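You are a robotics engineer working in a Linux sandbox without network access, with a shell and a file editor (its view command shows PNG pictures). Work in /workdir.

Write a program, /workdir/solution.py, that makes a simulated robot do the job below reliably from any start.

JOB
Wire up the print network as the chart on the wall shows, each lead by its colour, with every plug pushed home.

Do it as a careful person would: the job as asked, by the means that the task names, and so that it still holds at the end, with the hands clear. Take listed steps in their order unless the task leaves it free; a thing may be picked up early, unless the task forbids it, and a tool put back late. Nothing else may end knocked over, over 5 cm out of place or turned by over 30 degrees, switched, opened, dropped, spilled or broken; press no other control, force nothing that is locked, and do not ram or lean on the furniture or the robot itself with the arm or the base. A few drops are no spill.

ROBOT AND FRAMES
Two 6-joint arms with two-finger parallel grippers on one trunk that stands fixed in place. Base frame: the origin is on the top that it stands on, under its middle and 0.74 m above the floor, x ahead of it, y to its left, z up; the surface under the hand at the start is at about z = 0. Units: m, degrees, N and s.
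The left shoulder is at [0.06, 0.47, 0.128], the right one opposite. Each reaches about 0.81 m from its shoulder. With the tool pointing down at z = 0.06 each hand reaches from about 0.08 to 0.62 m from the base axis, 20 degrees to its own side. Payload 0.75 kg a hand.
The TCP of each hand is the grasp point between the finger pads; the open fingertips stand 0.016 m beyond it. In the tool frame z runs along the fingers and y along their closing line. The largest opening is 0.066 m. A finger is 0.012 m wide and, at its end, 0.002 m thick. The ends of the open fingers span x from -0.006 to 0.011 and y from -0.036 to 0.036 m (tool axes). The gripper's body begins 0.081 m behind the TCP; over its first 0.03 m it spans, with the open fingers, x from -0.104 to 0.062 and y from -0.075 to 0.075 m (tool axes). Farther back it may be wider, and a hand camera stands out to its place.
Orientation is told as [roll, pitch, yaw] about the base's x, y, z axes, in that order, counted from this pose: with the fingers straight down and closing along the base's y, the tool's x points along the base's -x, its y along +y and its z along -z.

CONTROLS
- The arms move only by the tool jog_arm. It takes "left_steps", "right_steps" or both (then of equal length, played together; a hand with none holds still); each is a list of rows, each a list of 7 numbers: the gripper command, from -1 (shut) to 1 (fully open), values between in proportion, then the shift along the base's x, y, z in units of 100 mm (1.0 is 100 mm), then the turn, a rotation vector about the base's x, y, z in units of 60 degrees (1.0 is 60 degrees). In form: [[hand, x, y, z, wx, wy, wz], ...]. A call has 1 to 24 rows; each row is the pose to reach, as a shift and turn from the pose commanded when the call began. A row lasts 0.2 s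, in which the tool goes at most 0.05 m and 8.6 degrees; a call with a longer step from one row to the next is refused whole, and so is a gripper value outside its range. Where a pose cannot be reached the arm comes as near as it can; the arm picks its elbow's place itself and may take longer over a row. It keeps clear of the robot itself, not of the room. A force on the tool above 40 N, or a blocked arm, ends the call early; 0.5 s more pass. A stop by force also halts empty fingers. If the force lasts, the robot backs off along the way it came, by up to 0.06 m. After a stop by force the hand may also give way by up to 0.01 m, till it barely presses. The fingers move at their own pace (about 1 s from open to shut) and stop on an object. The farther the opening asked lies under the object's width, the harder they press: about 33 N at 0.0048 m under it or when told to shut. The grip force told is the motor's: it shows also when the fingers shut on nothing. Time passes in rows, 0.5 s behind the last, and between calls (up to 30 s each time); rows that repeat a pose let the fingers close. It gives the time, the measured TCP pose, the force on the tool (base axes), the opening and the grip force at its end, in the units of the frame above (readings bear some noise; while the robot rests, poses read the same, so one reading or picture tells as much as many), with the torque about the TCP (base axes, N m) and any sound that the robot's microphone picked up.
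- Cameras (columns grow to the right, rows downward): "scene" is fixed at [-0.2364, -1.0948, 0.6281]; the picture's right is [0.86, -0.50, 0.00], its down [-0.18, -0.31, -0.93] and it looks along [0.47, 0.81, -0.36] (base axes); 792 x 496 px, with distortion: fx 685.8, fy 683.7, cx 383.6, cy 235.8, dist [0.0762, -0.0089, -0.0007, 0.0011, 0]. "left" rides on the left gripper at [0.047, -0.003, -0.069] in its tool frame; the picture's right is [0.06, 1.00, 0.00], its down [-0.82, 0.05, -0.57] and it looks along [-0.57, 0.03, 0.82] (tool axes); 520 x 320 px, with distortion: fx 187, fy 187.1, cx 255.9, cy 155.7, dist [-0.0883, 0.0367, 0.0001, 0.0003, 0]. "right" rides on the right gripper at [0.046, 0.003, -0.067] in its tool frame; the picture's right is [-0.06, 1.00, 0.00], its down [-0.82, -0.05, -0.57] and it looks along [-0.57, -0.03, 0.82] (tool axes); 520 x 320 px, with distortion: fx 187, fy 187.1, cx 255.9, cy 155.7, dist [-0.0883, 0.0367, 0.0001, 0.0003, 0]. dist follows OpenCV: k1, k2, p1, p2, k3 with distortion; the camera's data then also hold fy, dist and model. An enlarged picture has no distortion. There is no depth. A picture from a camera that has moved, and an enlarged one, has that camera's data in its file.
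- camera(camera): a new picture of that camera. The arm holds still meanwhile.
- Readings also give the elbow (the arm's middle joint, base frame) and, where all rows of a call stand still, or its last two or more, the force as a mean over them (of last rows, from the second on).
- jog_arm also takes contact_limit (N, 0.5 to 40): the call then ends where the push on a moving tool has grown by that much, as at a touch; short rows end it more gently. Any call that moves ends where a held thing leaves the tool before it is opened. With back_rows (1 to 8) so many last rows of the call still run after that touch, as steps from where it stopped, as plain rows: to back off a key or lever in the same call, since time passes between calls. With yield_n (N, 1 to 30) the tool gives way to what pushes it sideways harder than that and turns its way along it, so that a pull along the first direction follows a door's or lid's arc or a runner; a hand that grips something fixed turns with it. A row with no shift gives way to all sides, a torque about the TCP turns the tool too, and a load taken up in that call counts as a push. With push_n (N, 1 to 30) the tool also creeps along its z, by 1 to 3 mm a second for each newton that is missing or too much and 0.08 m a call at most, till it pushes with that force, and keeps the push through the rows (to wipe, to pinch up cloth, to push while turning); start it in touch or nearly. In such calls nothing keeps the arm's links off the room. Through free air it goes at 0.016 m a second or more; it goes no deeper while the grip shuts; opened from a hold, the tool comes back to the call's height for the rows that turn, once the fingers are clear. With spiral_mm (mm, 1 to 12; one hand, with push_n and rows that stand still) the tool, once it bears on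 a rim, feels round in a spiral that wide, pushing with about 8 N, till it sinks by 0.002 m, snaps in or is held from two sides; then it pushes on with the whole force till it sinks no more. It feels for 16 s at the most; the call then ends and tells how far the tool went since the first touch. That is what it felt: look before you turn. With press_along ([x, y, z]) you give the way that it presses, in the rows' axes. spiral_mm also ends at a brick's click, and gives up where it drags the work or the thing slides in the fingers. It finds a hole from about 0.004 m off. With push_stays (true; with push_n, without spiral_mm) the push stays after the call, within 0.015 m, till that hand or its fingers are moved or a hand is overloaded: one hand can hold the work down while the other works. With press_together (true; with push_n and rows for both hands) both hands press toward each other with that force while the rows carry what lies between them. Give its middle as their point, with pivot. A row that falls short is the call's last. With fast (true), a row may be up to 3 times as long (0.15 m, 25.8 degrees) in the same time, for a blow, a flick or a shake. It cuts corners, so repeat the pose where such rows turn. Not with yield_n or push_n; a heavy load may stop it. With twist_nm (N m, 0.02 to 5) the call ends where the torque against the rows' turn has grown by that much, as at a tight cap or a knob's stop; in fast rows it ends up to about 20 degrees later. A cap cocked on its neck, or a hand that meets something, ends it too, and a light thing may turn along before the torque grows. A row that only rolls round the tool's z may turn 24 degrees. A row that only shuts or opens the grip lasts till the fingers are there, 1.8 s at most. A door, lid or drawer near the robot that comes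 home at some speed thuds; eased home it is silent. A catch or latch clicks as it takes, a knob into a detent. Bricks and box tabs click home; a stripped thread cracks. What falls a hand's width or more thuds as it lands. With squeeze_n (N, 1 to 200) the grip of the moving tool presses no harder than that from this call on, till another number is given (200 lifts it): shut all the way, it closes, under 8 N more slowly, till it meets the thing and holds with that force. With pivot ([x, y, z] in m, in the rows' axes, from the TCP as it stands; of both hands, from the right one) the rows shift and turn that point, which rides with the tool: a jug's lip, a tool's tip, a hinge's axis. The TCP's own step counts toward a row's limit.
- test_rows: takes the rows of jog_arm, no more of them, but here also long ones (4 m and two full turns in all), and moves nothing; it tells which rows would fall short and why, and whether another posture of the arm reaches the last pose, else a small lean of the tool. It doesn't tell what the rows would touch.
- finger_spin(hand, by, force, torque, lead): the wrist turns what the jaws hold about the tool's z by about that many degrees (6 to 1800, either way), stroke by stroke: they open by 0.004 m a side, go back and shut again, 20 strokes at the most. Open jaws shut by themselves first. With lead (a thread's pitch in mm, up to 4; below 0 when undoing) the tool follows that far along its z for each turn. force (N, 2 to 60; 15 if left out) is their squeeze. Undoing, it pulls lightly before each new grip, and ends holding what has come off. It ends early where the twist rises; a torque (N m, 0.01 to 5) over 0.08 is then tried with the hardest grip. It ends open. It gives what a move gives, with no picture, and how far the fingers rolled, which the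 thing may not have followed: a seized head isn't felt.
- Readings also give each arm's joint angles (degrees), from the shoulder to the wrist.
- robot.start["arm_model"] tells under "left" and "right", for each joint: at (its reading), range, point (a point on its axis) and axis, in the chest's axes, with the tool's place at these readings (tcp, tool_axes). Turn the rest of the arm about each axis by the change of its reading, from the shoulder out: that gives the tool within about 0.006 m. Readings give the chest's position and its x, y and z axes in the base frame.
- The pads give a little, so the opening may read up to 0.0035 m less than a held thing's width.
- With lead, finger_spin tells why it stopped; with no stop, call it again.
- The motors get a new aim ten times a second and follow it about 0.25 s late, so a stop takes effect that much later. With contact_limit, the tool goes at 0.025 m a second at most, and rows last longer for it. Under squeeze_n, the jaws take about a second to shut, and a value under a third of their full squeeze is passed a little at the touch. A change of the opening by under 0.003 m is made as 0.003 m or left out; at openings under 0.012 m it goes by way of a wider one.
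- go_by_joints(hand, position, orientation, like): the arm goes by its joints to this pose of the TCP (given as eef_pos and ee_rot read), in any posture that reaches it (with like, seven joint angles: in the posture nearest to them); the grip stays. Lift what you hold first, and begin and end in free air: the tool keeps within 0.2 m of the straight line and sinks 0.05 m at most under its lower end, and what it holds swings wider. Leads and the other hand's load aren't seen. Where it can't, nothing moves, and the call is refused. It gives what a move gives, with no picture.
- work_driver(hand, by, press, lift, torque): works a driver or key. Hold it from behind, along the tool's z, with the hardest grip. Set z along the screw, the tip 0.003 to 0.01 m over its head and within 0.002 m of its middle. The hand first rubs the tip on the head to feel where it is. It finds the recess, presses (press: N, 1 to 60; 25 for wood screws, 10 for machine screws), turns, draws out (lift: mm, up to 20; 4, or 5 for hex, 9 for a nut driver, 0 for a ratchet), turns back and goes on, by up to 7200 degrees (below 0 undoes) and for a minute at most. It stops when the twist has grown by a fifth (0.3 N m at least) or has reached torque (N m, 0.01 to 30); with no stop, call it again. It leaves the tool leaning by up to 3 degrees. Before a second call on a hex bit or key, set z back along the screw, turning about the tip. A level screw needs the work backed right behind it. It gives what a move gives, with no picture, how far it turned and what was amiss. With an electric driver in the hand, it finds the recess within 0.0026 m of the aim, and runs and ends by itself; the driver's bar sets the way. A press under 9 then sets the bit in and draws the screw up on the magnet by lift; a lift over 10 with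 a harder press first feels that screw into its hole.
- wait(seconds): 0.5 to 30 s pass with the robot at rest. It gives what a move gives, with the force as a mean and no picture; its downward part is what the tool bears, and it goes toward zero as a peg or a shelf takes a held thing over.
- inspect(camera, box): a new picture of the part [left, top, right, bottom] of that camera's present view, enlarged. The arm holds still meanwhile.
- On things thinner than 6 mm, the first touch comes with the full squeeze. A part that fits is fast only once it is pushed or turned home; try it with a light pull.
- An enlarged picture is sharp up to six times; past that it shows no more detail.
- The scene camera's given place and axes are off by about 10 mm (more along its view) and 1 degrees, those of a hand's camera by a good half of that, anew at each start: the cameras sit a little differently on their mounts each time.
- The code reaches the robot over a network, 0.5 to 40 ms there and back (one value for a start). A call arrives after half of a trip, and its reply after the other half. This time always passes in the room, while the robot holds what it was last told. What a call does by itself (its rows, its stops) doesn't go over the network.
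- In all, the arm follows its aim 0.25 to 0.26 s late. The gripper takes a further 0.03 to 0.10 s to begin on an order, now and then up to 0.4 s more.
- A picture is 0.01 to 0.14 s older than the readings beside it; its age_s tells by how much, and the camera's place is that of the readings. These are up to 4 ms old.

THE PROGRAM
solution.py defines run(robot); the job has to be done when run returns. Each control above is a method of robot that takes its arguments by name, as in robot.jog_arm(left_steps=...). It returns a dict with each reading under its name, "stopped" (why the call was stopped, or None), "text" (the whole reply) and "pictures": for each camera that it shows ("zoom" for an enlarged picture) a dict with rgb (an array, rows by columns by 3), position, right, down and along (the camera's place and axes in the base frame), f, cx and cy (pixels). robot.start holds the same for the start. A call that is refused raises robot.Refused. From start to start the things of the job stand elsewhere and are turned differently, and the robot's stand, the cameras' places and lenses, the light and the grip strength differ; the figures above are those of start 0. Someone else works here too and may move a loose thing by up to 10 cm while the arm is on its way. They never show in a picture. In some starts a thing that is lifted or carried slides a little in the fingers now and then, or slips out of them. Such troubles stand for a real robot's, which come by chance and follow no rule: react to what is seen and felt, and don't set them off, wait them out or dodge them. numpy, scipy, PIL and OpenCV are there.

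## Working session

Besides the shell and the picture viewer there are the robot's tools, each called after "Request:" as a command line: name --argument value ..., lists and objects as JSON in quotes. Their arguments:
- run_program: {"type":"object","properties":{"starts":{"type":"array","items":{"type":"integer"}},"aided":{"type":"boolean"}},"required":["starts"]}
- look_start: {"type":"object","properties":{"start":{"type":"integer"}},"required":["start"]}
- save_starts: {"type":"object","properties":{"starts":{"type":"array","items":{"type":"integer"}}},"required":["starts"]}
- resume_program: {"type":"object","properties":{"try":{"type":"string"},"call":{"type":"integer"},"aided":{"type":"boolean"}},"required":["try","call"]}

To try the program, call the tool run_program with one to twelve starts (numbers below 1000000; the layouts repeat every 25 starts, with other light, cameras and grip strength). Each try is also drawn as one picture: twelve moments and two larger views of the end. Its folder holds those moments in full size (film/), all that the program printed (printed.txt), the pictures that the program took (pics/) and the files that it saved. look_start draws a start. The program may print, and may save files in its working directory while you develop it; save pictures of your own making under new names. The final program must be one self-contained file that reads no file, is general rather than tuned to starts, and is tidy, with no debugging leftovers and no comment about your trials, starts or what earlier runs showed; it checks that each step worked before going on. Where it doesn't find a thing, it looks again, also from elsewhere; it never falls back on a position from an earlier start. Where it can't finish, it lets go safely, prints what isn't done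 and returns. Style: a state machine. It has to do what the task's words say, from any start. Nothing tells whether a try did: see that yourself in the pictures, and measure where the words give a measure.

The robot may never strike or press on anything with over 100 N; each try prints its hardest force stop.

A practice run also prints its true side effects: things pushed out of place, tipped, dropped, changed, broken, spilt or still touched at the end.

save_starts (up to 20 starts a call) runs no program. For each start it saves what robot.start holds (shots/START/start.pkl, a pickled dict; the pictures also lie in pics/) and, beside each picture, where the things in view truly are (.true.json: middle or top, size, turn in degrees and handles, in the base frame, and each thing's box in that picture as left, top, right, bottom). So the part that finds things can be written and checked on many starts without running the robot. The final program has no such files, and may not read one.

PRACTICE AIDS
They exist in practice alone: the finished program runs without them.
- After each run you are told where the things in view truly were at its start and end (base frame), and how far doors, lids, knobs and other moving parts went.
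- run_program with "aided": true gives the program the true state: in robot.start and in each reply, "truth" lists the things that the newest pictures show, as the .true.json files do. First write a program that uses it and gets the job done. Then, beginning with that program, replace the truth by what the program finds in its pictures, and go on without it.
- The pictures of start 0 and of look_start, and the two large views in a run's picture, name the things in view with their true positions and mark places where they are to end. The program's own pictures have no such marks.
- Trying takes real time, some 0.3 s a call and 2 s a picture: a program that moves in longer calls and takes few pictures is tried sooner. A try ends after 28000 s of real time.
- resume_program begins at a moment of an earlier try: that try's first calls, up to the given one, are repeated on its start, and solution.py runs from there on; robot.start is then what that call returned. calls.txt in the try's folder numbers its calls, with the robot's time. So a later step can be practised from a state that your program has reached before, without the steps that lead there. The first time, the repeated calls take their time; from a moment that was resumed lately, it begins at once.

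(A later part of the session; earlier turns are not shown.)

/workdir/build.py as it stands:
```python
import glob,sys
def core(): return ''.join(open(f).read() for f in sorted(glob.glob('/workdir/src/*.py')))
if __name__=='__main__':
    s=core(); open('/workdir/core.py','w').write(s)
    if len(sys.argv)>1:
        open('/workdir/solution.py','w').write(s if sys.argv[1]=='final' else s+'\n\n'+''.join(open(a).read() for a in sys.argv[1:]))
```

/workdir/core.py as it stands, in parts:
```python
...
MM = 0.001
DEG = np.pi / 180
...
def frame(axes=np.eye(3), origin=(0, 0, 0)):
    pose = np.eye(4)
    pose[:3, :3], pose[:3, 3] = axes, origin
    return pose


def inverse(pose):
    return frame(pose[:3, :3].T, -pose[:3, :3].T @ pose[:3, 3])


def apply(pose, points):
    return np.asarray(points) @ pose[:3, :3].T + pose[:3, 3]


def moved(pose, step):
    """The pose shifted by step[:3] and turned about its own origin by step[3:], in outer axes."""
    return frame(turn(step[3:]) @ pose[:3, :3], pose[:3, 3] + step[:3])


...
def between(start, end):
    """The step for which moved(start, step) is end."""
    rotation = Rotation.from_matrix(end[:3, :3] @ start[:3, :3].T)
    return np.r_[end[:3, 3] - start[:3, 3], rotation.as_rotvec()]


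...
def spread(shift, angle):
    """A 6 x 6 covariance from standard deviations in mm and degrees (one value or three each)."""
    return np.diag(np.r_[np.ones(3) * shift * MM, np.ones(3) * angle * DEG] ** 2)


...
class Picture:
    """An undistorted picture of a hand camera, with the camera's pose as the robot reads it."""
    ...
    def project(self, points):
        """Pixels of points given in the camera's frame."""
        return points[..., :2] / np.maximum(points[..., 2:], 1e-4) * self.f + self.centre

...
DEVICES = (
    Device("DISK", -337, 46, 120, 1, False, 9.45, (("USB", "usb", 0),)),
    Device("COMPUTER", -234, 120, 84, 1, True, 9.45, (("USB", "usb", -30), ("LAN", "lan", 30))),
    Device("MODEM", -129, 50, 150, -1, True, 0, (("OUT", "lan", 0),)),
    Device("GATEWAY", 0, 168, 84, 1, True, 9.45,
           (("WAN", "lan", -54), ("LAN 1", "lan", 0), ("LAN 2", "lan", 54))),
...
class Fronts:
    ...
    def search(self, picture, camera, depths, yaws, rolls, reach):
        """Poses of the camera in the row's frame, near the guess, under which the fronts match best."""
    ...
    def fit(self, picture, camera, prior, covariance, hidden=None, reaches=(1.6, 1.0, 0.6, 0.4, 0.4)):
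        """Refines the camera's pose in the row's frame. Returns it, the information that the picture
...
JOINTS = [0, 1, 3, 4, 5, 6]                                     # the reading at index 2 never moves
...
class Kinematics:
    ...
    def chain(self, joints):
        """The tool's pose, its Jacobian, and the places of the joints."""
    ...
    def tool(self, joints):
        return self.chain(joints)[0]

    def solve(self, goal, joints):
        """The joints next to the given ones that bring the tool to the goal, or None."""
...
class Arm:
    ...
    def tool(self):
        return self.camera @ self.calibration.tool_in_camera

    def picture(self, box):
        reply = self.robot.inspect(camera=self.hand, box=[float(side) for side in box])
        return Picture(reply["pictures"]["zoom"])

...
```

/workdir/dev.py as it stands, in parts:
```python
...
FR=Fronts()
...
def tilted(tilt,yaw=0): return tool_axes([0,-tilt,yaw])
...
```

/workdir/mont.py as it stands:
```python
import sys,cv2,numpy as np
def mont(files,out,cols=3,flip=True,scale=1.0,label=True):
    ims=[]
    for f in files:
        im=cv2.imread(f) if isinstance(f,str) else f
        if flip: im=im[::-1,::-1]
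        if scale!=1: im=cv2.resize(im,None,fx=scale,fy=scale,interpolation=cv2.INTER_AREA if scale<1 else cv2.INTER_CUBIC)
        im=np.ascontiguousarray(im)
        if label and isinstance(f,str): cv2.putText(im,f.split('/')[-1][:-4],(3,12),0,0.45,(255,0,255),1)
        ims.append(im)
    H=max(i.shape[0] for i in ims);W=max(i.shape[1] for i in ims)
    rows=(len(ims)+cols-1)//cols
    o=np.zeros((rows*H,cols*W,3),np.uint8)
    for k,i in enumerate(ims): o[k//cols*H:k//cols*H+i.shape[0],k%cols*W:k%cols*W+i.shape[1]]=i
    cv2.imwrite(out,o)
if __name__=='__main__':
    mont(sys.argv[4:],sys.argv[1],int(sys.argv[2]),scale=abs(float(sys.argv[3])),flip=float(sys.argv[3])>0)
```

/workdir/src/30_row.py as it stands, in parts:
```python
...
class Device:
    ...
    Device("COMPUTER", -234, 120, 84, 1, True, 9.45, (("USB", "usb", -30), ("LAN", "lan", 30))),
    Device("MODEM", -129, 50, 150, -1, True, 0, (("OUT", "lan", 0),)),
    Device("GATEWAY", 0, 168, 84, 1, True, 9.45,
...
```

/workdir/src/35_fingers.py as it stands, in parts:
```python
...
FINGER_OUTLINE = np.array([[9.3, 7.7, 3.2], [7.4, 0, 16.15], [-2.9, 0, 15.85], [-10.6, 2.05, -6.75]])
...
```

Request:
run_program --starts '[1,3,4,5,7,8,9,10]'

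```text
start 1: the program crashed; ended at 28 s after 27 calls; force stops 0; side effects: none; picture: runs/019_start1/film.png
truly, at the start (base frame, m): black usb lead middle [0.325, 0.383, 0.003]; black usb plug middle [0.438, 0.419, 0.006], turned -80.0 degrees; black usb plug middle [0.441, 0.366, 0.006], turned -86.0 degrees; blue network lead middle [0.281, 0.275, 0.005]; blue network plug middle [0.398, 0.315, 0.007], turned -77.0 degrees; blue network plug middle [0.395, 0.266, 0.008], turned -80.0 degrees; yellow network lead middle [0.356, 0.277, 0.003]; yellow network plug middle [0.474, 0.257, 0.007], turned -114.0 degrees; yellow network plug middle [0.453, 0.207, 0.007], turned -113.0 degrees; green network lead middle [0.332, 0.127, 0.003]; green network plug middle [0.445, 0.087, 0.007], turned -123.0 degrees; green network plug middle [0.416, 0.041, 0.007], turned -123.0 degrees; grey usb lead middle [0.257, -0.055, 0.003]; grey usb plug middle [0.374, -0.042, 0.006], turned -97.0 degrees; grey usb plug middle [0.368, -0.095, 0.006], turned -97.0 degrees; red power lead middle [0.294, -0.166, 0.003]
truly, at the end (base frame, m): black usb lead middle [0.325, 0.383, 0.003]; black usb plug middle [0.438, 0.419, 0.006], turned -80.0 degrees; black usb plug middle [0.441, 0.366, 0.006], turned -86.0 degrees; blue network lead middle [0.281, 0.275, 0.005]; blue network plug middle [0.398, 0.315, 0.007], turned -77.0 degrees; blue network plug middle [0.395, 0.266, 0.008], turned -80.0 degrees; yellow network lead middle [0.356, 0.277, 0.003]; yellow network plug middle [0.474, 0.257, 0.007], turned -114.0 degrees; yellow network plug middle [0.453, 0.207, 0.007], turned -113.0 degrees; green network lead middle [0.332, 0.127, 0.003];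 green network plug middle [0.445, 0.087, 0.007], turned -123.0 degrees; green network plug middle [0.416, 0.041, 0.007], turned -123.0 degrees; grey usb lead middle [0.257, -0.055, 0.003]; grey usb plug middle [0.374, -0.042, 0.006], turned -97.0 degrees; grey usb plug middle [0.368, -0.095, 0.006], turned -97.0 degrees; red power lead middle [0.294, -0.166, 0.003]
Traceback (most recent call last):
  File "solution.py", line 9, in run
    setup(a); s=a.side
    ~~~~~^^^
  File "/workdir/dev.py", line 34, in setup
    arm.move(frame(tilted(t,yaw*s),[-0.11,y*s-0.02,z]),rest=1); observe(arm,snap(arm,[130,60,390,220],'cal'))
    ~~~~~~~~^^^^^^^^^^^^^^^^^^^^^^^^^^^^^^^^^^^^^^^^^^^^^^^^^^
  File "/workdir/core.py", line 599, in move
    path = self.plan(goals, stride) or [(self.joints, self.lean)]
           ~~~~~~~~~^^^^^^^^^^^^^^^
  File "/workdir/core.py", line 571, in plan
    raise Unreachable
core.Unreachable

start 3: the program crashed; ended at 28 s after 27 calls; force stops 0; side effects: none; picture: runs/019_start3/film.png
truly, at the start (base frame, m): black usb lead middle [0.319, 0.43, 0.003]; black usb plug middle [0.437, 0.438, 0.006], turned -100.0 degrees; black usb plug middle [0.428, 0.385, 0.006], turned -100.0 degrees; blue network lead middle [0.284, 0.231, 0.003]; blue network plug middle [0.381, 0.302, 0.007], turned -67.0 degrees; blue network plug middle [0.402, 0.252, 0.007], turned -67.0 degrees; yellow network lead middle [0.364, 0.172, 0.003]; yellow network plug middle [0.484, 0.186, 0.007], turned -97.0 degrees; yellow network plug middle [0.477, 0.132, 0.007], turned -97.0 degrees; green network lead middle [0.313, 0.068, 0.003]; green network plug middle [0.432, 0.087, 0.007], turned -94.0 degrees; green network plug middle [0.428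, 0.034, 0.007], turned -94.0 degrees; grey usb lead middle [0.292, -0.097, 0.004]; grey usb plug middle [0.384, -0.02, 0.006], turned -57.0 degrees; grey usb plug middle [0.401, -0.064, 0.006], turned -58.0 degrees; red power lead middle [0.291, -0.16, 0.003]
truly, at the end (base frame, m): black usb lead middle [0.319, 0.43, 0.003]; black usb plug middle [0.437, 0.438, 0.006], turned -100.0 degrees; black usb plug middle [0.428, 0.385, 0.006], turned -100.0 degrees; blue network lead middle [0.284, 0.231, 0.003]; blue network plug middle [0.381, 0.302, 0.007], turned -67.0 degrees; blue network plug middle [0.402, 0.252, 0.007], turned -67.0 degrees; yellow network lead middle [0.364, 0.172, 0.003]; yellow network plug middle [0.484, 0.186, 0.007], turned -97.0 degrees; yellow network plug middle [0.477, 0.132, 0.007], turned -97.0 degrees; green network lead middle [0.313, 0.068, 0.003]; green network plug middle [0.432, 0.087, 0.007], turned -94.0 degrees; green network plug middle [0.428, 0.034, 0.007], turned -94.0 degrees; grey usb lead middle [0.292, -0.097, 0.004]; grey usb plug middle [0.384, -0.02, 0.006], turned -57.0 degrees; grey usb plug middle [0.401, -0.064, 0.006], turned -58.0 degrees; red power lead middle [0.291, -0.16, 0.003]
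Traceback (most recent call last):
  File "solution.py", line 9, in run
    setup(a); s=a.side
    ~~~~~^^^
  File "/workdir/dev.py", line 34, in setup
    arm.move(frame(tilted(t,yaw*s),[-0.11,y*s-0.02,z]),rest=1); observe(arm,snap(arm,[130,60,390,220],'cal'))
    ~~~~~~~~^^^^^^^^^^^^^^^^^^^^^^^^^^^^^^^^^^^^^^^^^^^^^^^^^^
  File "/workdir/core.py", line 599, in move
    path = self.plan(goals, stride) or [(self.joints, self.lean)]
           ~~~~~~~~~^^^^^^^^^^^^^^^
  File "/workdir/core.py", line 571, in plan
    raise Unreachable
core.Unreachable

start 4: the program crashed; ended at 32 s after 31 calls; force stops 0; side effects: none; picture: runs/019_start4/film.png
truly, at the start (base frame, m): black usb lead middle [0.318, 0.29, 0.004]; black usb plug middle [0.435, 0.317, 0.006], turned -91.0 degrees; black usb plug middle [0.43, 0.263, 0.006], turned -90.0 degrees; blue network lead middle [0.21, 0.258, 0.003]; blue network plug middle [0.321, 0.224, 0.008], turned -126.0 degrees; blue network plug middle [0.305, 0.182, 0.007], turned -115.0 degrees; yellow network lead middle [0.31, 0.083, 0.003]; yellow network plug middle [0.423, 0.124, 0.007], turned -83.0 degrees; yellow network plug middle [0.429, 0.071, 0.007], turned -83.0 degrees; green network lead middle [0.304, -0.042, 0.003]; green network plug middle [0.415, 0.004, 0.007], turned -81.0 degrees; green network plug middle [0.424, -0.049, 0.007], turned -81.0 degrees; grey usb lead middle [0.212, -0.111, 0.003]; grey usb plug middle [0.326, -0.082, 0.006], turned -89.0 degrees; grey usb plug middle [0.327, -0.136, 0.006], turned -89.0 degrees; red power lead middle [0.27, -0.277, 0.003]
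truly, at the end (base frame, m): black usb lead middle [0.318, 0.29, 0.004]; black usb plug middle [0.435, 0.317, 0.006], turned -91.0 degrees; black usb plug middle [0.43, 0.263, 0.006], turned -90.0 degrees; blue network lead middle [0.21, 0.258, 0.003]; blue network plug middle [0.321, 0.224, 0.008], turned -126.0 degrees; blue network plug middle [0.305, 0.182, 0.007], turned -115.0 degrees; yellow network lead middle [0.31, 0.083, 0.003]; yellow network plug middle [0.423, 0.124, 0.007], turned -83.0 degrees; yellow network plug middle [0.429, 0.071, 0.007], turned -83.0 degrees; green network lead middle [0.304, -0.042, 0.003]; green network plug middle [0.415, 0.004, 0.007], turned -81.0 degrees; green network plug middle [0.424, -0.049, 0.007], turned -81.0 degrees; grey usb lead middle [0.212, -0.111, 0.003]; grey usb plug middle [0.326, -0.082, 0.006], turned -89.0 degrees; grey usb plug middle [0.327, -0.136, 0.006], turned -89.0 degrees; red power lead middle [0.27, -0.277, 0.003]
Traceback (most recent call last):
  File "solution.py", line 9, in run
    setup(a); s=a.side
    ~~~~~^^^
  File "/workdir/dev.py", line 34, in setup
    arm.move(frame(tilted(t,yaw*s),[-0.11,y*s-0.02,z]),rest=1); observe(arm,snap(arm,[130,60,390,220],'cal'))
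    ~~~~~~~~^^^^^^^^^^^^^^^^^^^^^^^^^^^^^^^^^^^^^^^^^^^^^^^^^^
  File "/workdir/core.py", line 599, in move
    path = self.plan(goals, stride) or [(self.joints, self.lean)]
           ~~~~~~~~~^^^^^^^^^^^^^^^
  File "/workdir/core.py", line 571, in plan
    raise Unreachable
core.Unreachable

start 5: the program crashed; ended at 33 s after 31 calls; force stops 0; side effects: none; picture: runs/019_start5/film.png
truly, at the start (base frame, m): black usb lead middle [0.274, 0.397, 0.003]; black usb plug middle [0.391, 0.41, 0.006], turned -97.0 degrees; black usb plug middle [0.385, 0.357, 0.006], turned -97.0 degrees; blue network lead middle [0.222, 0.199, 0.003]; blue network plug middle [0.337, 0.232, 0.007], turned -87.0 degrees; blue network plug middle [0.34, 0.179, 0.007], turned -87.0 degrees; yellow network lead middle [0.319, 0.225, 0.004]; yellow network plug middle [0.437, 0.243, 0.007], turned -94.0 degrees; yellow network plug middle [0.433, 0.189, 0.007], turned -94.0 degrees; green network lead middle [0.316, 0.137, 0.003]; green network plug middle [0.438, 0.139, 0.007], turned -107.0 degrees; green network plug middle [0.422, 0.087, 0.007], turned -107.0 degrees; grey usb lead middle [0.297, -0.138, 0.003]; grey usb plug middle [0.413, -0.118, 0.006], turned -94.0 degrees; grey usb plug middle [0.41, -0.172, 0.006], turned -94.0 degrees; red power lead middle [0.244, -0.311, 0.003]
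truly, at the end (base frame, m): black usb lead middle [0.274, 0.397, 0.003]; black usb plug middle [0.391, 0.41, 0.006], turned -97.0 degrees; black usb plug middle [0.385, 0.357, 0.006], turned -97.0 degrees; blue network lead middle [0.222, 0.199, 0.003]; blue network plug middle [0.337, 0.232, 0.007], turned -87.0 degrees; blue network plug middle [0.34, 0.179, 0.007], turned -87.0 degrees; yellow network lead middle [0.319, 0.225, 0.004]; yellow network plug middle [0.437, 0.243, 0.007], turned -94.0 degrees; yellow network plug middle [0.433, 0.189, 0.007], turned -94.0 degrees; green network lead middle [0.316, 0.137, 0.003]; green network plug middle [0.438, 0.139, 0.007], turned -107.0 degrees; green network plug middle [0.422, 0.087, 0.007], turned -107.0 degrees; grey usb lead middle [0.297, -0.138, 0.003]; grey usb plug middle [0.413, -0.118, 0.006], turned -94.0 degrees; grey usb plug middle [0.41, -0.172, 0.006], turned -94.0 degrees; red power lead middle [0.244, -0.311, 0.003]
Traceback (most recent call last):
  File "solution.py", line 9, in run
    setup(a); s=a.side
    ~~~~~^^^
  File "/workdir/dev.py", line 34, in setup
    arm.move(frame(tilted(t,yaw*s),[-0.11,y*s-0.02,z]),rest=1); observe(arm,snap(arm,[130,60,390,220],'cal'))
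    ~~~~~~~~^^^^^^^^^^^^^^^^^^^^^^^^^^^^^^^^^^^^^^^^^^^^^^^^^^
  File "/workdir/core.py", line 599, in move
    path = self.plan(goals, stride) or [(self.joints, self.lean)]
           ~~~~~~~~~^^^^^^^^^^^^^^^
  File "/workdir/core.py", line 571, in plan
    raise Unreachable
core.Unreachable

start 7: the program crashed; ended at 33 s after 31 calls; force stops 0; side effects: none; picture: runs/019_start7/film.png
truly, at the start (base frame, m): black usb lead middle [0.352, 0.425, 0.003]; black usb plug middle [0.462, 0.384, 0.006], turned -124.0 degrees; black usb plug middle [0.432, 0.339, 0.006], turned -124.0 degrees; blue network lead middle [0.328, 0.185, 0.003]; blue network plug middle [0.42, 0.261, 0.007], turned -64.0 degrees; blue network plug middle [0.444, 0.212, 0.007], turned -64.0 degrees; yellow network lead middle [0.338, 0.09, 0.003]; yellow network plug middle [0.443, 0.147, 0.007], turned -75.0 degrees; yellow network plug middle [0.458, 0.095, 0.007], turned -75.0 degrees; green network lead middle [0.353, -0.051, 0.003]; green network plug middle [0.459, 0.003, 0.007], turned -75.0 degrees; green network plug middle [0.473, -0.048, 0.007], turned -80.0 degrees; grey usb lead middle [0.287, -0.091, 0.004]; grey usb plug middle [0.405, -0.09, 0.007], turned -106.0 degrees; grey usb plug middle [0.39, -0.153, 0.006], turned -105.0 degrees; red power lead middle [0.345, -0.225, 0.003]
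truly, at the end (base frame, m): black usb lead middle [0.352, 0.425, 0.003]; black usb plug middle [0.462, 0.384, 0.006], turned -124.0 degrees; black usb plug middle [0.432, 0.339, 0.006], turned -124.0 degrees; blue network lead middle [0.328, 0.185, 0.003]; blue network plug middle [0.42, 0.261, 0.007], turned -64.0 degrees; blue network plug middle [0.444, 0.212, 0.007], turned -64.0 degrees; yellow network lead middle [0.338, 0.09, 0.003]; yellow network plug middle [0.443, 0.147, 0.007], turned -75.0 degrees; yellow network plug middle [0.458, 0.095, 0.007], turned -75.0 degrees; green network lead middle [0.353, -0.051, 0.003]; green network plug middle [0.459, 0.003, 0.007], turned -75.0 degrees; green network plug middle [0.473, -0.048, 0.007], turned -80.0 degrees; grey usb lead middle [0.287, -0.091, 0.004]; grey usb plug middle [0.405, -0.09, 0.007], turned -106.0 degrees; grey usb plug middle [0.39, -0.153, 0.006], turned -105.0 degrees; red power lead middle [0.345, -0.225, 0.003]
Traceback (most recent call last):
  File "solution.py", line 9, in run
    setup(a); s=a.side
    ~~~~~^^^
  File "/workdir/dev.py", line 34, in setup
    arm.move(frame(tilted(t,yaw*s),[-0.11,y*s-0.02,z]),rest=1); observe(arm,snap(arm,[130,60,390,220],'cal'))
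    ~~~~~~~~^^^^^^^^^^^^^^^^^^^^^^^^^^^^^^^^^^^^^^^^^^^^^^^^^^
  File "/workdir/core.py", line 599, in move
    path = self.plan(goals, stride) or [(self.joints, self.lean)]
           ~~~~~~~~~^^^^^^^^^^^^^^^
  File "/workdir/core.py", line 571, in plan
    raise Unreachable
core.Unreachable

start 8: the program crashed; ended at 28 s after 27 calls; force stops 0; side effects: none; picture: runs/019_start8/film.png
truly, at the start (base frame, m): black usb lead middle [0.305, 0.467, 0.003]; black usb plug middle [0.419, 0.438, 0.006], turned -118.0 degrees; black usb plug middle [0.394, 0.39, 0.006], turned -118.0 degrees; blue network lead middle [0.319, 0.356, 0.003]; blue network plug middle [0.43, 0.309, 0.007], turned -126.0 degrees; blue network plug middle [0.398, 0.265, 0.007], turned -126.0 degrees; yellow network lead middle [0.287, 0.126, 0.003]; yellow network plug middle [0.401, 0.165, 0.007], turned -84.0 degrees; yellow network plug middle [0.406, 0.111, 0.007], turned -85.0 degrees; green network lead middle [0.341, 0.055, 0.003]; green network plug middle [0.46, 0.067, 0.007], turned -98.0 degrees; green network plug middle [0.453, 0.013, 0.007], turned -98.0 degrees; grey usb lead middle [0.352, -0.128, 0.007]; grey usb plug middle [0.466, -0.071, 0.006], turned -70.0 degrees; grey usb plug middle [0.46, -0.137, 0.009], turned -75.0 degrees; red power lead middle [0.284, -0.213, 0.003]
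truly, at the end (base frame, m): black usb lead middle [0.305, 0.467, 0.003]; black usb plug middle [0.419, 0.438, 0.006], turned -118.0 degrees; black usb plug middle [0.394, 0.39, 0.006], turned -118.0 degrees; blue network lead middle [0.319, 0.356, 0.003]; blue network plug middle [0.43, 0.309, 0.007], turned -126.0 degrees; blue network plug middle [0.398, 0.265, 0.007], turned -126.0 degrees; yellow network lead middle [0.287, 0.126, 0.003]; yellow network plug middle [0.401, 0.165, 0.007], turned -84.0 degrees; yellow network plug middle [0.406, 0.111, 0.007], turned -85.0 degrees; green network lead middle [0.341, 0.055, 0.003]; green network plug middle [0.46, 0.067, 0.007], turned -98.0 degrees; green network plug middle [0.453, 0.013, 0.007], turned -98.0 degrees; grey usb lead middle [0.352, -0.128, 0.007]; grey usb plug middle [0.466, -0.071, 0.006], turned -70.0 degrees; grey usb plug middle [0.46, -0.137, 0.009], turned -75.0 degrees; red power lead middle [0.284, -0.213, 0.003]
Traceback (most recent call last):
  File "solution.py", line 9, in run
    setup(a); s=a.side
    ~~~~~^^^
  File "/workdir/dev.py", line 34, in setup
    arm.move(frame(tilted(t,yaw*s),[-0.11,y*s-0.02,z]),rest=1); observe(arm,snap(arm,[130,60,390,220],'cal'))
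    ~~~~~~~~^^^^^^^^^^^^^^^^^^^^^^^^^^^^^^^^^^^^^^^^^^^^^^^^^^
  File "/workdir/core.py", line 599, in move
    path = self.plan(goals, stride) or [(self.joints, self.lean)]
           ~~~~~~~~~^^^^^^^^^^^^^^^
  File "/workdir/core.py", line 571, in plan
    raise Unreachable
core.Unreachable

start 9: the program crashed; ended at 13 s after 11 calls; force stops 0; side effects: none; picture: runs/019_start9/film.png
truly, at the start (base frame, m): black usb lead middle [0.275, 0.385, 0.003]; black usb plug middle [0.388, 0.351, 0.006], turned -120.0 degrees; black usb plug middle [0.361, 0.304, 0.006], turned -120.0 degrees; blue network lead middle [0.298, 0.265, 0.003]; blue network plug middle [0.414, 0.234, 0.007], turned -118.0 degrees; blue network plug middle [0.388, 0.186, 0.007], turned -118.0 degrees; yellow network lead middle [0.344, 0.134, 0.003]; yellow network plug middle [0.463, 0.123, 0.007], turned -108.0 degrees; yellow network plug middle [0.447, 0.072, 0.007], turned -108.0 degrees; green network lead middle [0.344, -0.023, 0.003]; green network plug middle [0.46, 0.01, 0.007], turned -87.0 degrees; green network plug middle [0.462, -0.044, 0.007], turned -87.0 degrees; grey usb lead middle [0.273, -0.099, 0.003]; grey usb plug middle [0.391, -0.088, 0.006], turned -98.0 degrees; grey usb plug middle [0.384, -0.141, 0.006], turned -98.0 degrees; red power lead middle [0.231, -0.179, 0.003]
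truly, at the end (base frame, m): black usb lead middle [0.275, 0.385, 0.003]; black usb plug middle [0.388, 0.351, 0.006], turned -120.0 degrees; black usb plug middle [0.361, 0.304, 0.006], turned -120.0 degrees; blue network lead middle [0.298, 0.265, 0.003]; blue network plug middle [0.414, 0.234, 0.007], turned -118.0 degrees; blue network plug middle [0.388, 0.186, 0.007], turned -118.0 degrees; yellow network lead middle [0.344, 0.134, 0.003]; yellow network plug middle [0.463, 0.123, 0.007], turned -108.0 degrees; yellow network plug middle [0.447, 0.072, 0.007], turned -108.0 degrees; green network lead middle [0.344, -0.023, 0.003]; green network plug middle [0.46, 0.01, 0.007], turned -87.0 degrees; green network plug middle [0.462, -0.044, 0.007], turned -87.0 degrees; grey usb lead middle [0.273, -0.099, 0.003]; grey usb plug middle [0.391, -0.088, 0.006], turned -98.0 degrees; grey usb plug middle [0.384, -0.141, 0.006], turned -98.0 degrees; red power lead middle [0.231, -0.179, 0.003]
Traceback (most recent call last):
  File "solution.py", line 11, in run
    a.move(frame(tilted(0),[-0.11,y*s-(0.05 if s<0 else 0)-(0.05 if s<0 and y>0.2 else 0),0.18]),rest=1)
    ~~~~~~^^^^^^^^^^^^^^^^^^^^^^^^^^^^^^^^^^^^^^^^^^^^^^^^^^^^^^^^^^^^^^^^^^^^^^^^^^^^^^^^^^^^^^^^^^^^^^
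  File "/workdir/core.py", line 599, in move
    path = self.plan(goals, stride) or [(self.joints, self.lean)]
           ~~~~~~~~~^^^^^^^^^^^^^^^
  File "/workdir/core.py", line 571, in plan
    raise Unreachable
core.Unreachable

start 10: the program crashed; ended at 10 s after 9 calls; force stops 0; side effects: none; picture: runs/019_start10/film.png
truly, at the start (base frame, m): black usb lead middle [0.311, 0.28, 0.003]; black usb plug middle [0.428, 0.295, 0.006], turned -96.0 degrees; black usb plug middle [0.422, 0.241, 0.006], turned -96.0 degrees; blue network lead middle [0.215, 0.18, 0.003]; blue network plug middle [0.324, 0.23, 0.007], turned -78.0 degrees; blue network plug middle [0.335, 0.177, 0.007], turned -78.0 degrees; yellow network lead middle [0.311, 0.078, 0.003]; yellow network plug middle [0.415, 0.138, 0.007], turned -73.0 degrees; yellow network plug middle [0.43, 0.087, 0.007], turned -73.0 degrees; green network lead middle [0.263, -0.04, 0.004]; green network plug middle [0.353, 0.039, 0.007], turned -62.0 degrees; green network plug middle [0.379, -0.008, 0.007], turned -62.0 degrees; grey usb lead middle [0.241, -0.069, 0.003]; grey usb plug middle [0.358, -0.057, 0.007], turned -98.0 degrees; grey usb plug middle [0.35, -0.111, 0.006], turned -93.0 degrees; red power lead middle [0.323, -0.246, 0.003]
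truly, at the end (base frame, m): black usb lead middle [0.311, 0.28, 0.003]; black usb plug middle [0.428, 0.295, 0.006], turned -96.0 degrees; black usb plug middle [0.422, 0.241, 0.006], turned -96.0 degrees; blue network lead middle [0.215, 0.18, 0.003]; blue network plug middle [0.324, 0.23, 0.007], turned -78.0 degrees; blue network plug middle [0.335, 0.177, 0.007], turned -78.0 degrees; yellow network lead middle [0.311, 0.078, 0.003]; yellow network plug middle [0.415, 0.138, 0.007], turned -73.0 degrees; yellow network plug middle [0.43, 0.087, 0.007], turned -73.0 degrees; green network lead middle [0.263, -0.04, 0.004]; green network plug middle [0.353, 0.039, 0.007], turned -62.0 degrees; green network plug middle [0.379, -0.008, 0.007], turned -62.0 degrees; grey usb lead middle [0.241, -0.069, 0.003]; grey usb plug middle [0.358, -0.057, 0.007], turned -98.0 degrees; grey usb plug middle [0.35, -0.111, 0.006], turned -93.0 degrees; red power lead middle [0.323, -0.246, 0.003]
Traceback (most recent call last):
  File "solution.py", line 9, in run
    setup(a); s=a.side
    ~~~~~^^^
  File "/workdir/dev.py", line 34, in setup
    arm.move(frame(tilted(t,yaw*s),[-0.11,y*s-0.02,z]),rest=1); observe(arm,snap(arm,[130,60,390,220],'cal'))
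    ~~~~~~~~^^^^^^^^^^^^^^^^^^^^^^^^^^^^^^^^^^^^^^^^^^^^^^^^^^
  File "/workdir/core.py", line 599, in move
    path = self.plan(goals, stride) or [(self.joints, self.lean)]
           ~~~~~~~~~^^^^^^^^^^^^^^^
  File "/workdir/core.py", line 571, in plan
    raise Unreachable
core.Unreachable
```

```bash
cd /workdir && grep -h -E '^\[[45]' runs/019_start*/log.txt | cut -c1-110 | awk 'length>40'; cat > t7.py <<'E'
from dev import *
s=pickle.load(open('shots/0/start.pkl','rb')); K=Kinematics(s['arm_model']['left'],s['chest position']); q0=np.radians(s['left_joint angles'])[JOINTS]
print(K.limits.T/DEG)
def ik(p,t,yaw=0):
    q=q0; A=K.tool(q0); d=between(A,frame(tilted(t,yaw),p))
    for k in range(1,9):
        q=K.solve(moved(A,d*k/8),q)
        if q is None: return None
    return q
for t in (20,30,40):
  for x in (0.40,0.50):
    for y in (-0.04,0,0.05,0.43):
        q=ik([x,y,0.056],t); print(t,x,y,None if q is None else (q/DEG).round(0))
print('survey')
for t in (-10,0,15):
  for x,y,z in ((0.3,0.1,0.2),(0.36,0.1,0.2),(0.36,0.1,0.15),(0.30,0.33,0.2),(0.36,0.33,0.2)):
    q=ik([x,y,z],t); print(t,x,y,z,None if q is None else ((q/DEG).round(0),K.chain(q)[2][2]))
E
python3 t7.py
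```

```text
[517.53  95.55   3.46] [ 0.33 -0.15 -0.07  1.85 -0.27  4.  ] [-0.1   0.09 -0.03  0.22 -0.02  0.36]
[524.23 101.86   0.47] [ 0.08  0.32  0.15 -1.88 -0.5   0.98] [ 0.02 -0.    0.02  0.02 -0.02  0.02]
[466.3   35.71  -0.98] [-0.1  -0.02  0.09  3.23 -1.45 -0.48] [ 0.01  0.    0.01  0.   -0.01  0.05]
[467.11  50.65   0.45] [ 0.03 -0.2   0.63 -1.6   0.85  1.05] [ 0.01  0.    0.   -0.02 -0.02  0.03]
[529.2   58.38   1.22] [ 0.11  0.13 -0.01 -3.25 -0.98  1.73] [ 0.03  0.01 -0.   -0.01 -0.01  0.01]
[520.83 102.81   0.62] [ 0.08  0.36  0.08 -1.89  0.49 -2.69] [-0.02 -0.01  0.    0.01 -0.01 -0.  ]
[535.22  47.78  -3.48] [-0.2  -0.35  1.26 -1.29 -3.98 -2.91] [ 0.04 -0.08  0.09 -0.01 -0.2   0.01]
[[-175. -104.    2. -175. -105. -175.]
 [ 175.   70.  178.  175.  126.  175.]]
20 0.4 -0.04 [ 62.  54.  38. -18.  79.  64.]
20 0.4 0 [ 60.  43.  58. -18.  69.  65.]
20 0.4 0.05 [ 57.  34.  75. -19.  61.  65.]
20 0.4 0.43 [  8.  -4. 132.  -5.  32.  12.]
20 0.5 -0.04 None
20 0.5 0 None
20 0.5 0.05 [ 48.  48.  49. -16.  70.  52.]
20 0.5 0.43 [  6.  12. 111.  -3.  37.   8.]
30 0.4 -0.04 [ 65.  50.  49. -29.  70.  72.]
30 0.4 0 [ 63.  41.  66. -30.  62.  75.]
30 0.4 0.05 [ 60.  32.  82. -32.  55.  76.]
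30 0.4 0.43 [  9.  -7. 140. -15.  18.  23.]
30 0.5 -0.04 None
30 0.5 0 [ 54.  55.  38. -26.  70.  60.]
30 0.5 0.05 [ 51.  44.  61. -27.  59.  62.]
30 0.5 0.43 [  7.   9. 119.  -9.  22.  14.]
40 0.4 -0.04 [ 67.  48.  57. -41.  64.  82.]
40 0.4 0 [ 66.  40.  72. -44.  58.  86.]
40 0.4 0.05 [ 63.  31.  87. -47.  52.  90.]
40 0.4 0.43 [ 11.  -8. 147. -72.   7.  80.]
40 0.5 -0.04 [ 59.  66.  22. -35.  72.  63.]
40 0.5 0 [ 56.  51.  51. -38.  60.  71.]
40 0.5 0.05 [ 53.  41.  69. -41.  51.  75.]
40 0.5 0.43 [  7.   8. 126. -37.   8.  42.]
survey
-10 0.3 0.1 0.2 (array([53., 21., 68.,  8., 98., 54.]), array([0.16, 0.34, 0.39]))
-10 0.36 0.1 0.2 (array([ 48.,  30.,  53.,   8., 104.,  49.]), array([0.2 , 0.32, 0.36]))
-10 0.36 0.1 0.15 (array([48., 29., 63.,  7., 94., 48.]), array([0.19, 0.32, 0.36]))
-10 0.3 0.33 0.2 (array([ 27.,  -9., 106.,   5.,  92.,  27.]), array([0.07, 0.47, 0.43]))
-10 0.36 0.33 0.2 (array([23.,  1., 95.,  4., 94., 23.]), array([0.12, 0.45, 0.43]))
0 0.3 0.1 0.2 (array([57., 16., 74.,  0., 90., 57.]), array([0.14, 0.35, 0.4 ]))
0 0.36 0.1 0.2 (array([51., 24., 61.,  0., 94., 51.]), array([0.17, 0.33, 0.38]))
0 0.36 0.1 0.15 (array([51., 24., 71.,  0., 85., 51.]), array([0.17, 0.33, 0.38]))
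0 0.3 0.33 0.2 (array([ 30., -15., 111.,   0.,  84.,  30.]), array([0.04, 0.48, 0.43]))
0 0.36 0.33 0.2 (array([ 25.,  -5., 101.,   0.,  84.,  25.]), array([0.09, 0.46, 0.43]))
15 0.3 0.1 0.2 (array([ 63.,  11.,  82., -14.,  80.,  65.]), array([0.11, 0.37, 0.41]))
15 0.36 0.1 0.2 (array([ 56.,  17.,  74., -13.,  81.,  57.]), array([0.14, 0.35, 0.4 ]))
15 0.36 0.1 0.15 (array([ 56.,  18.,  82., -13.,  72.,  59.]), array([0.14, 0.35, 0.39]))
15 0.3 0.33 0.2 (array([ 37., -23., 120.,  -9.,  72.,  39.]), array([0.01, 0.51, 0.43]))
15 0.36 0.33 0.2 (array([ 29., -13., 111.,  -8.,  69.,  31.]), array([0.05, 0.48, 0.43]))
```

```bash
cd /workdir && cat > t7.py <<'E'
from dev import *
from mont import mont
import json,glob
ims=[]
pics,log=pickle.load(open('runs/007_start0/pics.pkl','rb'))
for p in pics:
    if p['tag']!='far': continue
    P=Picture(p); cam=inverse(frame(origin=[0.48,0.05,0]))@P.read_pose
    c=FR.search(P,cam,np.arange(-0.11,0.09,0.01),[0],np.array([-4,0,4])*DEG,(120,25))[0]
    c,I,m=FR.fit(P,c,c,spread(15,4),reaches=(4,3,2.5,2,1.6,1,.6,.4,.4))
    print(c[:3,3])
L,_=pickle.load(open('runs/016_start0/pics.pkl','rb')); p=L[3]; P=Picture(p); T=inverse(p['cam']); im=cv2.resize(p['rgb'][:,:,::-1],None,fx=3,fy=3,interpolation=cv2.INTER_CUBIC)
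def line(im,P,T,a,b,k=3,col=(255,0,255)):
    A=P.project(apply(T,np.linspace(a,b,30)*MM))*k+(k-1)/2; cv2.polylines(im,[np.int32(A*16)],False,col,1,cv2.LINE_AA,4)
for d in DEVICES[:4]:
    y0,y1=-d.middle-d.width/2,-d.middle+d.width/2
    line(im,P,T,[0,y0,d.height],[0,y1,d.height]); line(im,P,T,[0,y0,d.height],[100,y0,d.height]); line(im,P,T,[0,y0,0],[0,y0,d.height])
for y in (560,600,640): line(im,P,T,[-300,y-45,0],[0,y-45,0],col=(0,0,255))
cv2.imwrite('v/a.png',im[::-1,::-1][:620,100:1300])
E
python3 t7.py; ls runs/019_start1/pics | head -30
```

```text
[-0.15  0.1   0.22]
[-0.18 -0.19  0.23]
000_left.json
000_left.png
000_right.json
000_right.png
000_scene.json
000_scene.png
003_zoom.json
003_zoom.png
006_zoom.json
006_zoom.png
008_zoom.json
008_zoom.png
010_zoom.json
010_zoom.png
013_zoom.json
013_zoom.png
015_zoom.json
015_zoom.png
016_zoom.json
016_zoom.png
018_zoom.json
018_zoom.png
019_zoom.json
019_zoom.png
022_zoom.json
022_zoom.png
023_zoom.json
023_zoom.png
025_zoom.json
025_zoom.png
```

View /workdir/v/a.png

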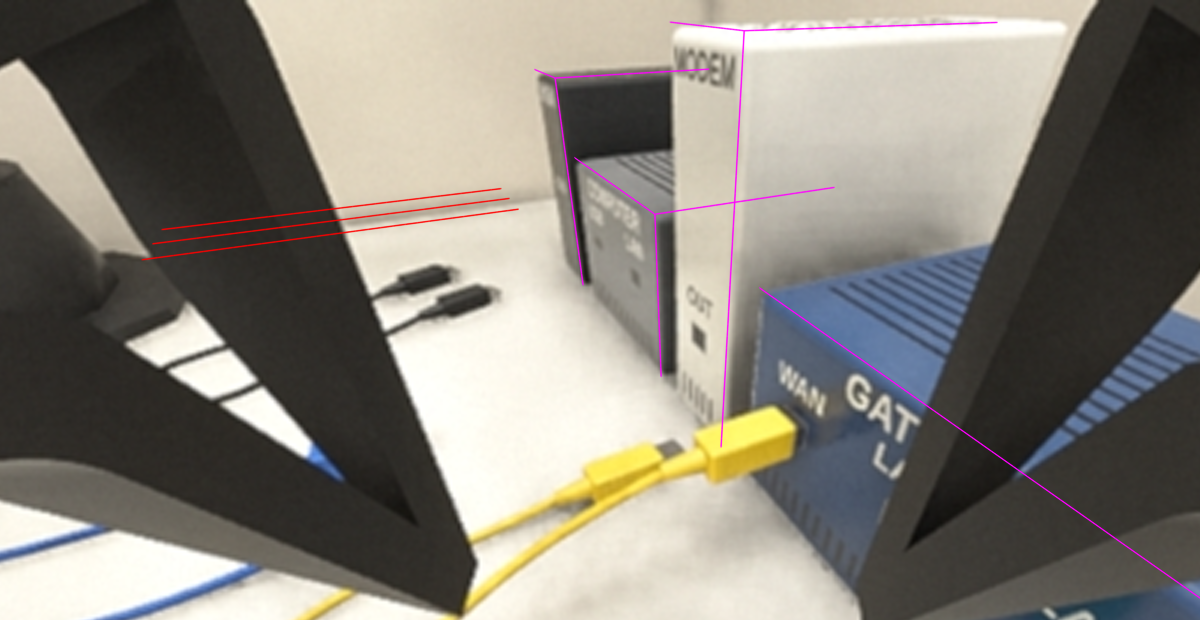

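```bash
cd /workdir && python3 - <<'E'
import re
s=open('src/35_fingers.py').read()
s+='''

def finger_mask(picture, gap, tool_in_camera):
    """1 where the fingers cover the picture."""
    base = [[-23.6, 5.5, -45], [-23.6, 45, -55], [17.5, 42, -50], [16, 6, -45]]
    mask = np.zeros(picture.grey.shape, np.float32)
    for side in (1, -1):
        corners = (np.vstack([FINGER_OUTLINE, base]) * MM + [0, gap / 2, 0]) * [1, side, 1]
        pixels = picture.project(apply(tool_in_camera, corners)).astype(np.float32)
        cv2.fillConvexPoly(mask, np.int32(cv2.convexHull(pixels) * 4), 1, shift=2)
    return mask
'''
open('src/35_fingers.py','w').write(s)
s=open('src/30_row.py').read()
s=s.replace('Device("MODEM", -129, 50, 150, -1, True, 0,','Device("MODEM", -129, 50, 150, -1, True, 0,')
open('src/30_row.py','w').write(s)
E
python3 build.py; cat > t7.py <<'E'
from dev import *
from mont import mont
L,_=pickle.load(open('runs/008_start0/pics.pkl','rb')); L2,_=pickle.load(open('runs/016_start0/pics.pkl','rb')); ims=[]
for p in (L[0],L[5],L[11],L2[3]):
    P=Picture(p); m=finger_mask(P,p['gap'],p['tic']); im=np.ascontiguousarray(p['rgb'][:,:,::-1])
    cv2.drawContours(im,cv2.findContours(np.uint8(m),cv2.RETR_LIST,cv2.CHAIN_APPROX_NONE)[0],-1,(255,0,255),1); ims.append(im)
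mont(ims,'v/a.png',2)
E
python3 t7.py
```

```text
(no output)
```

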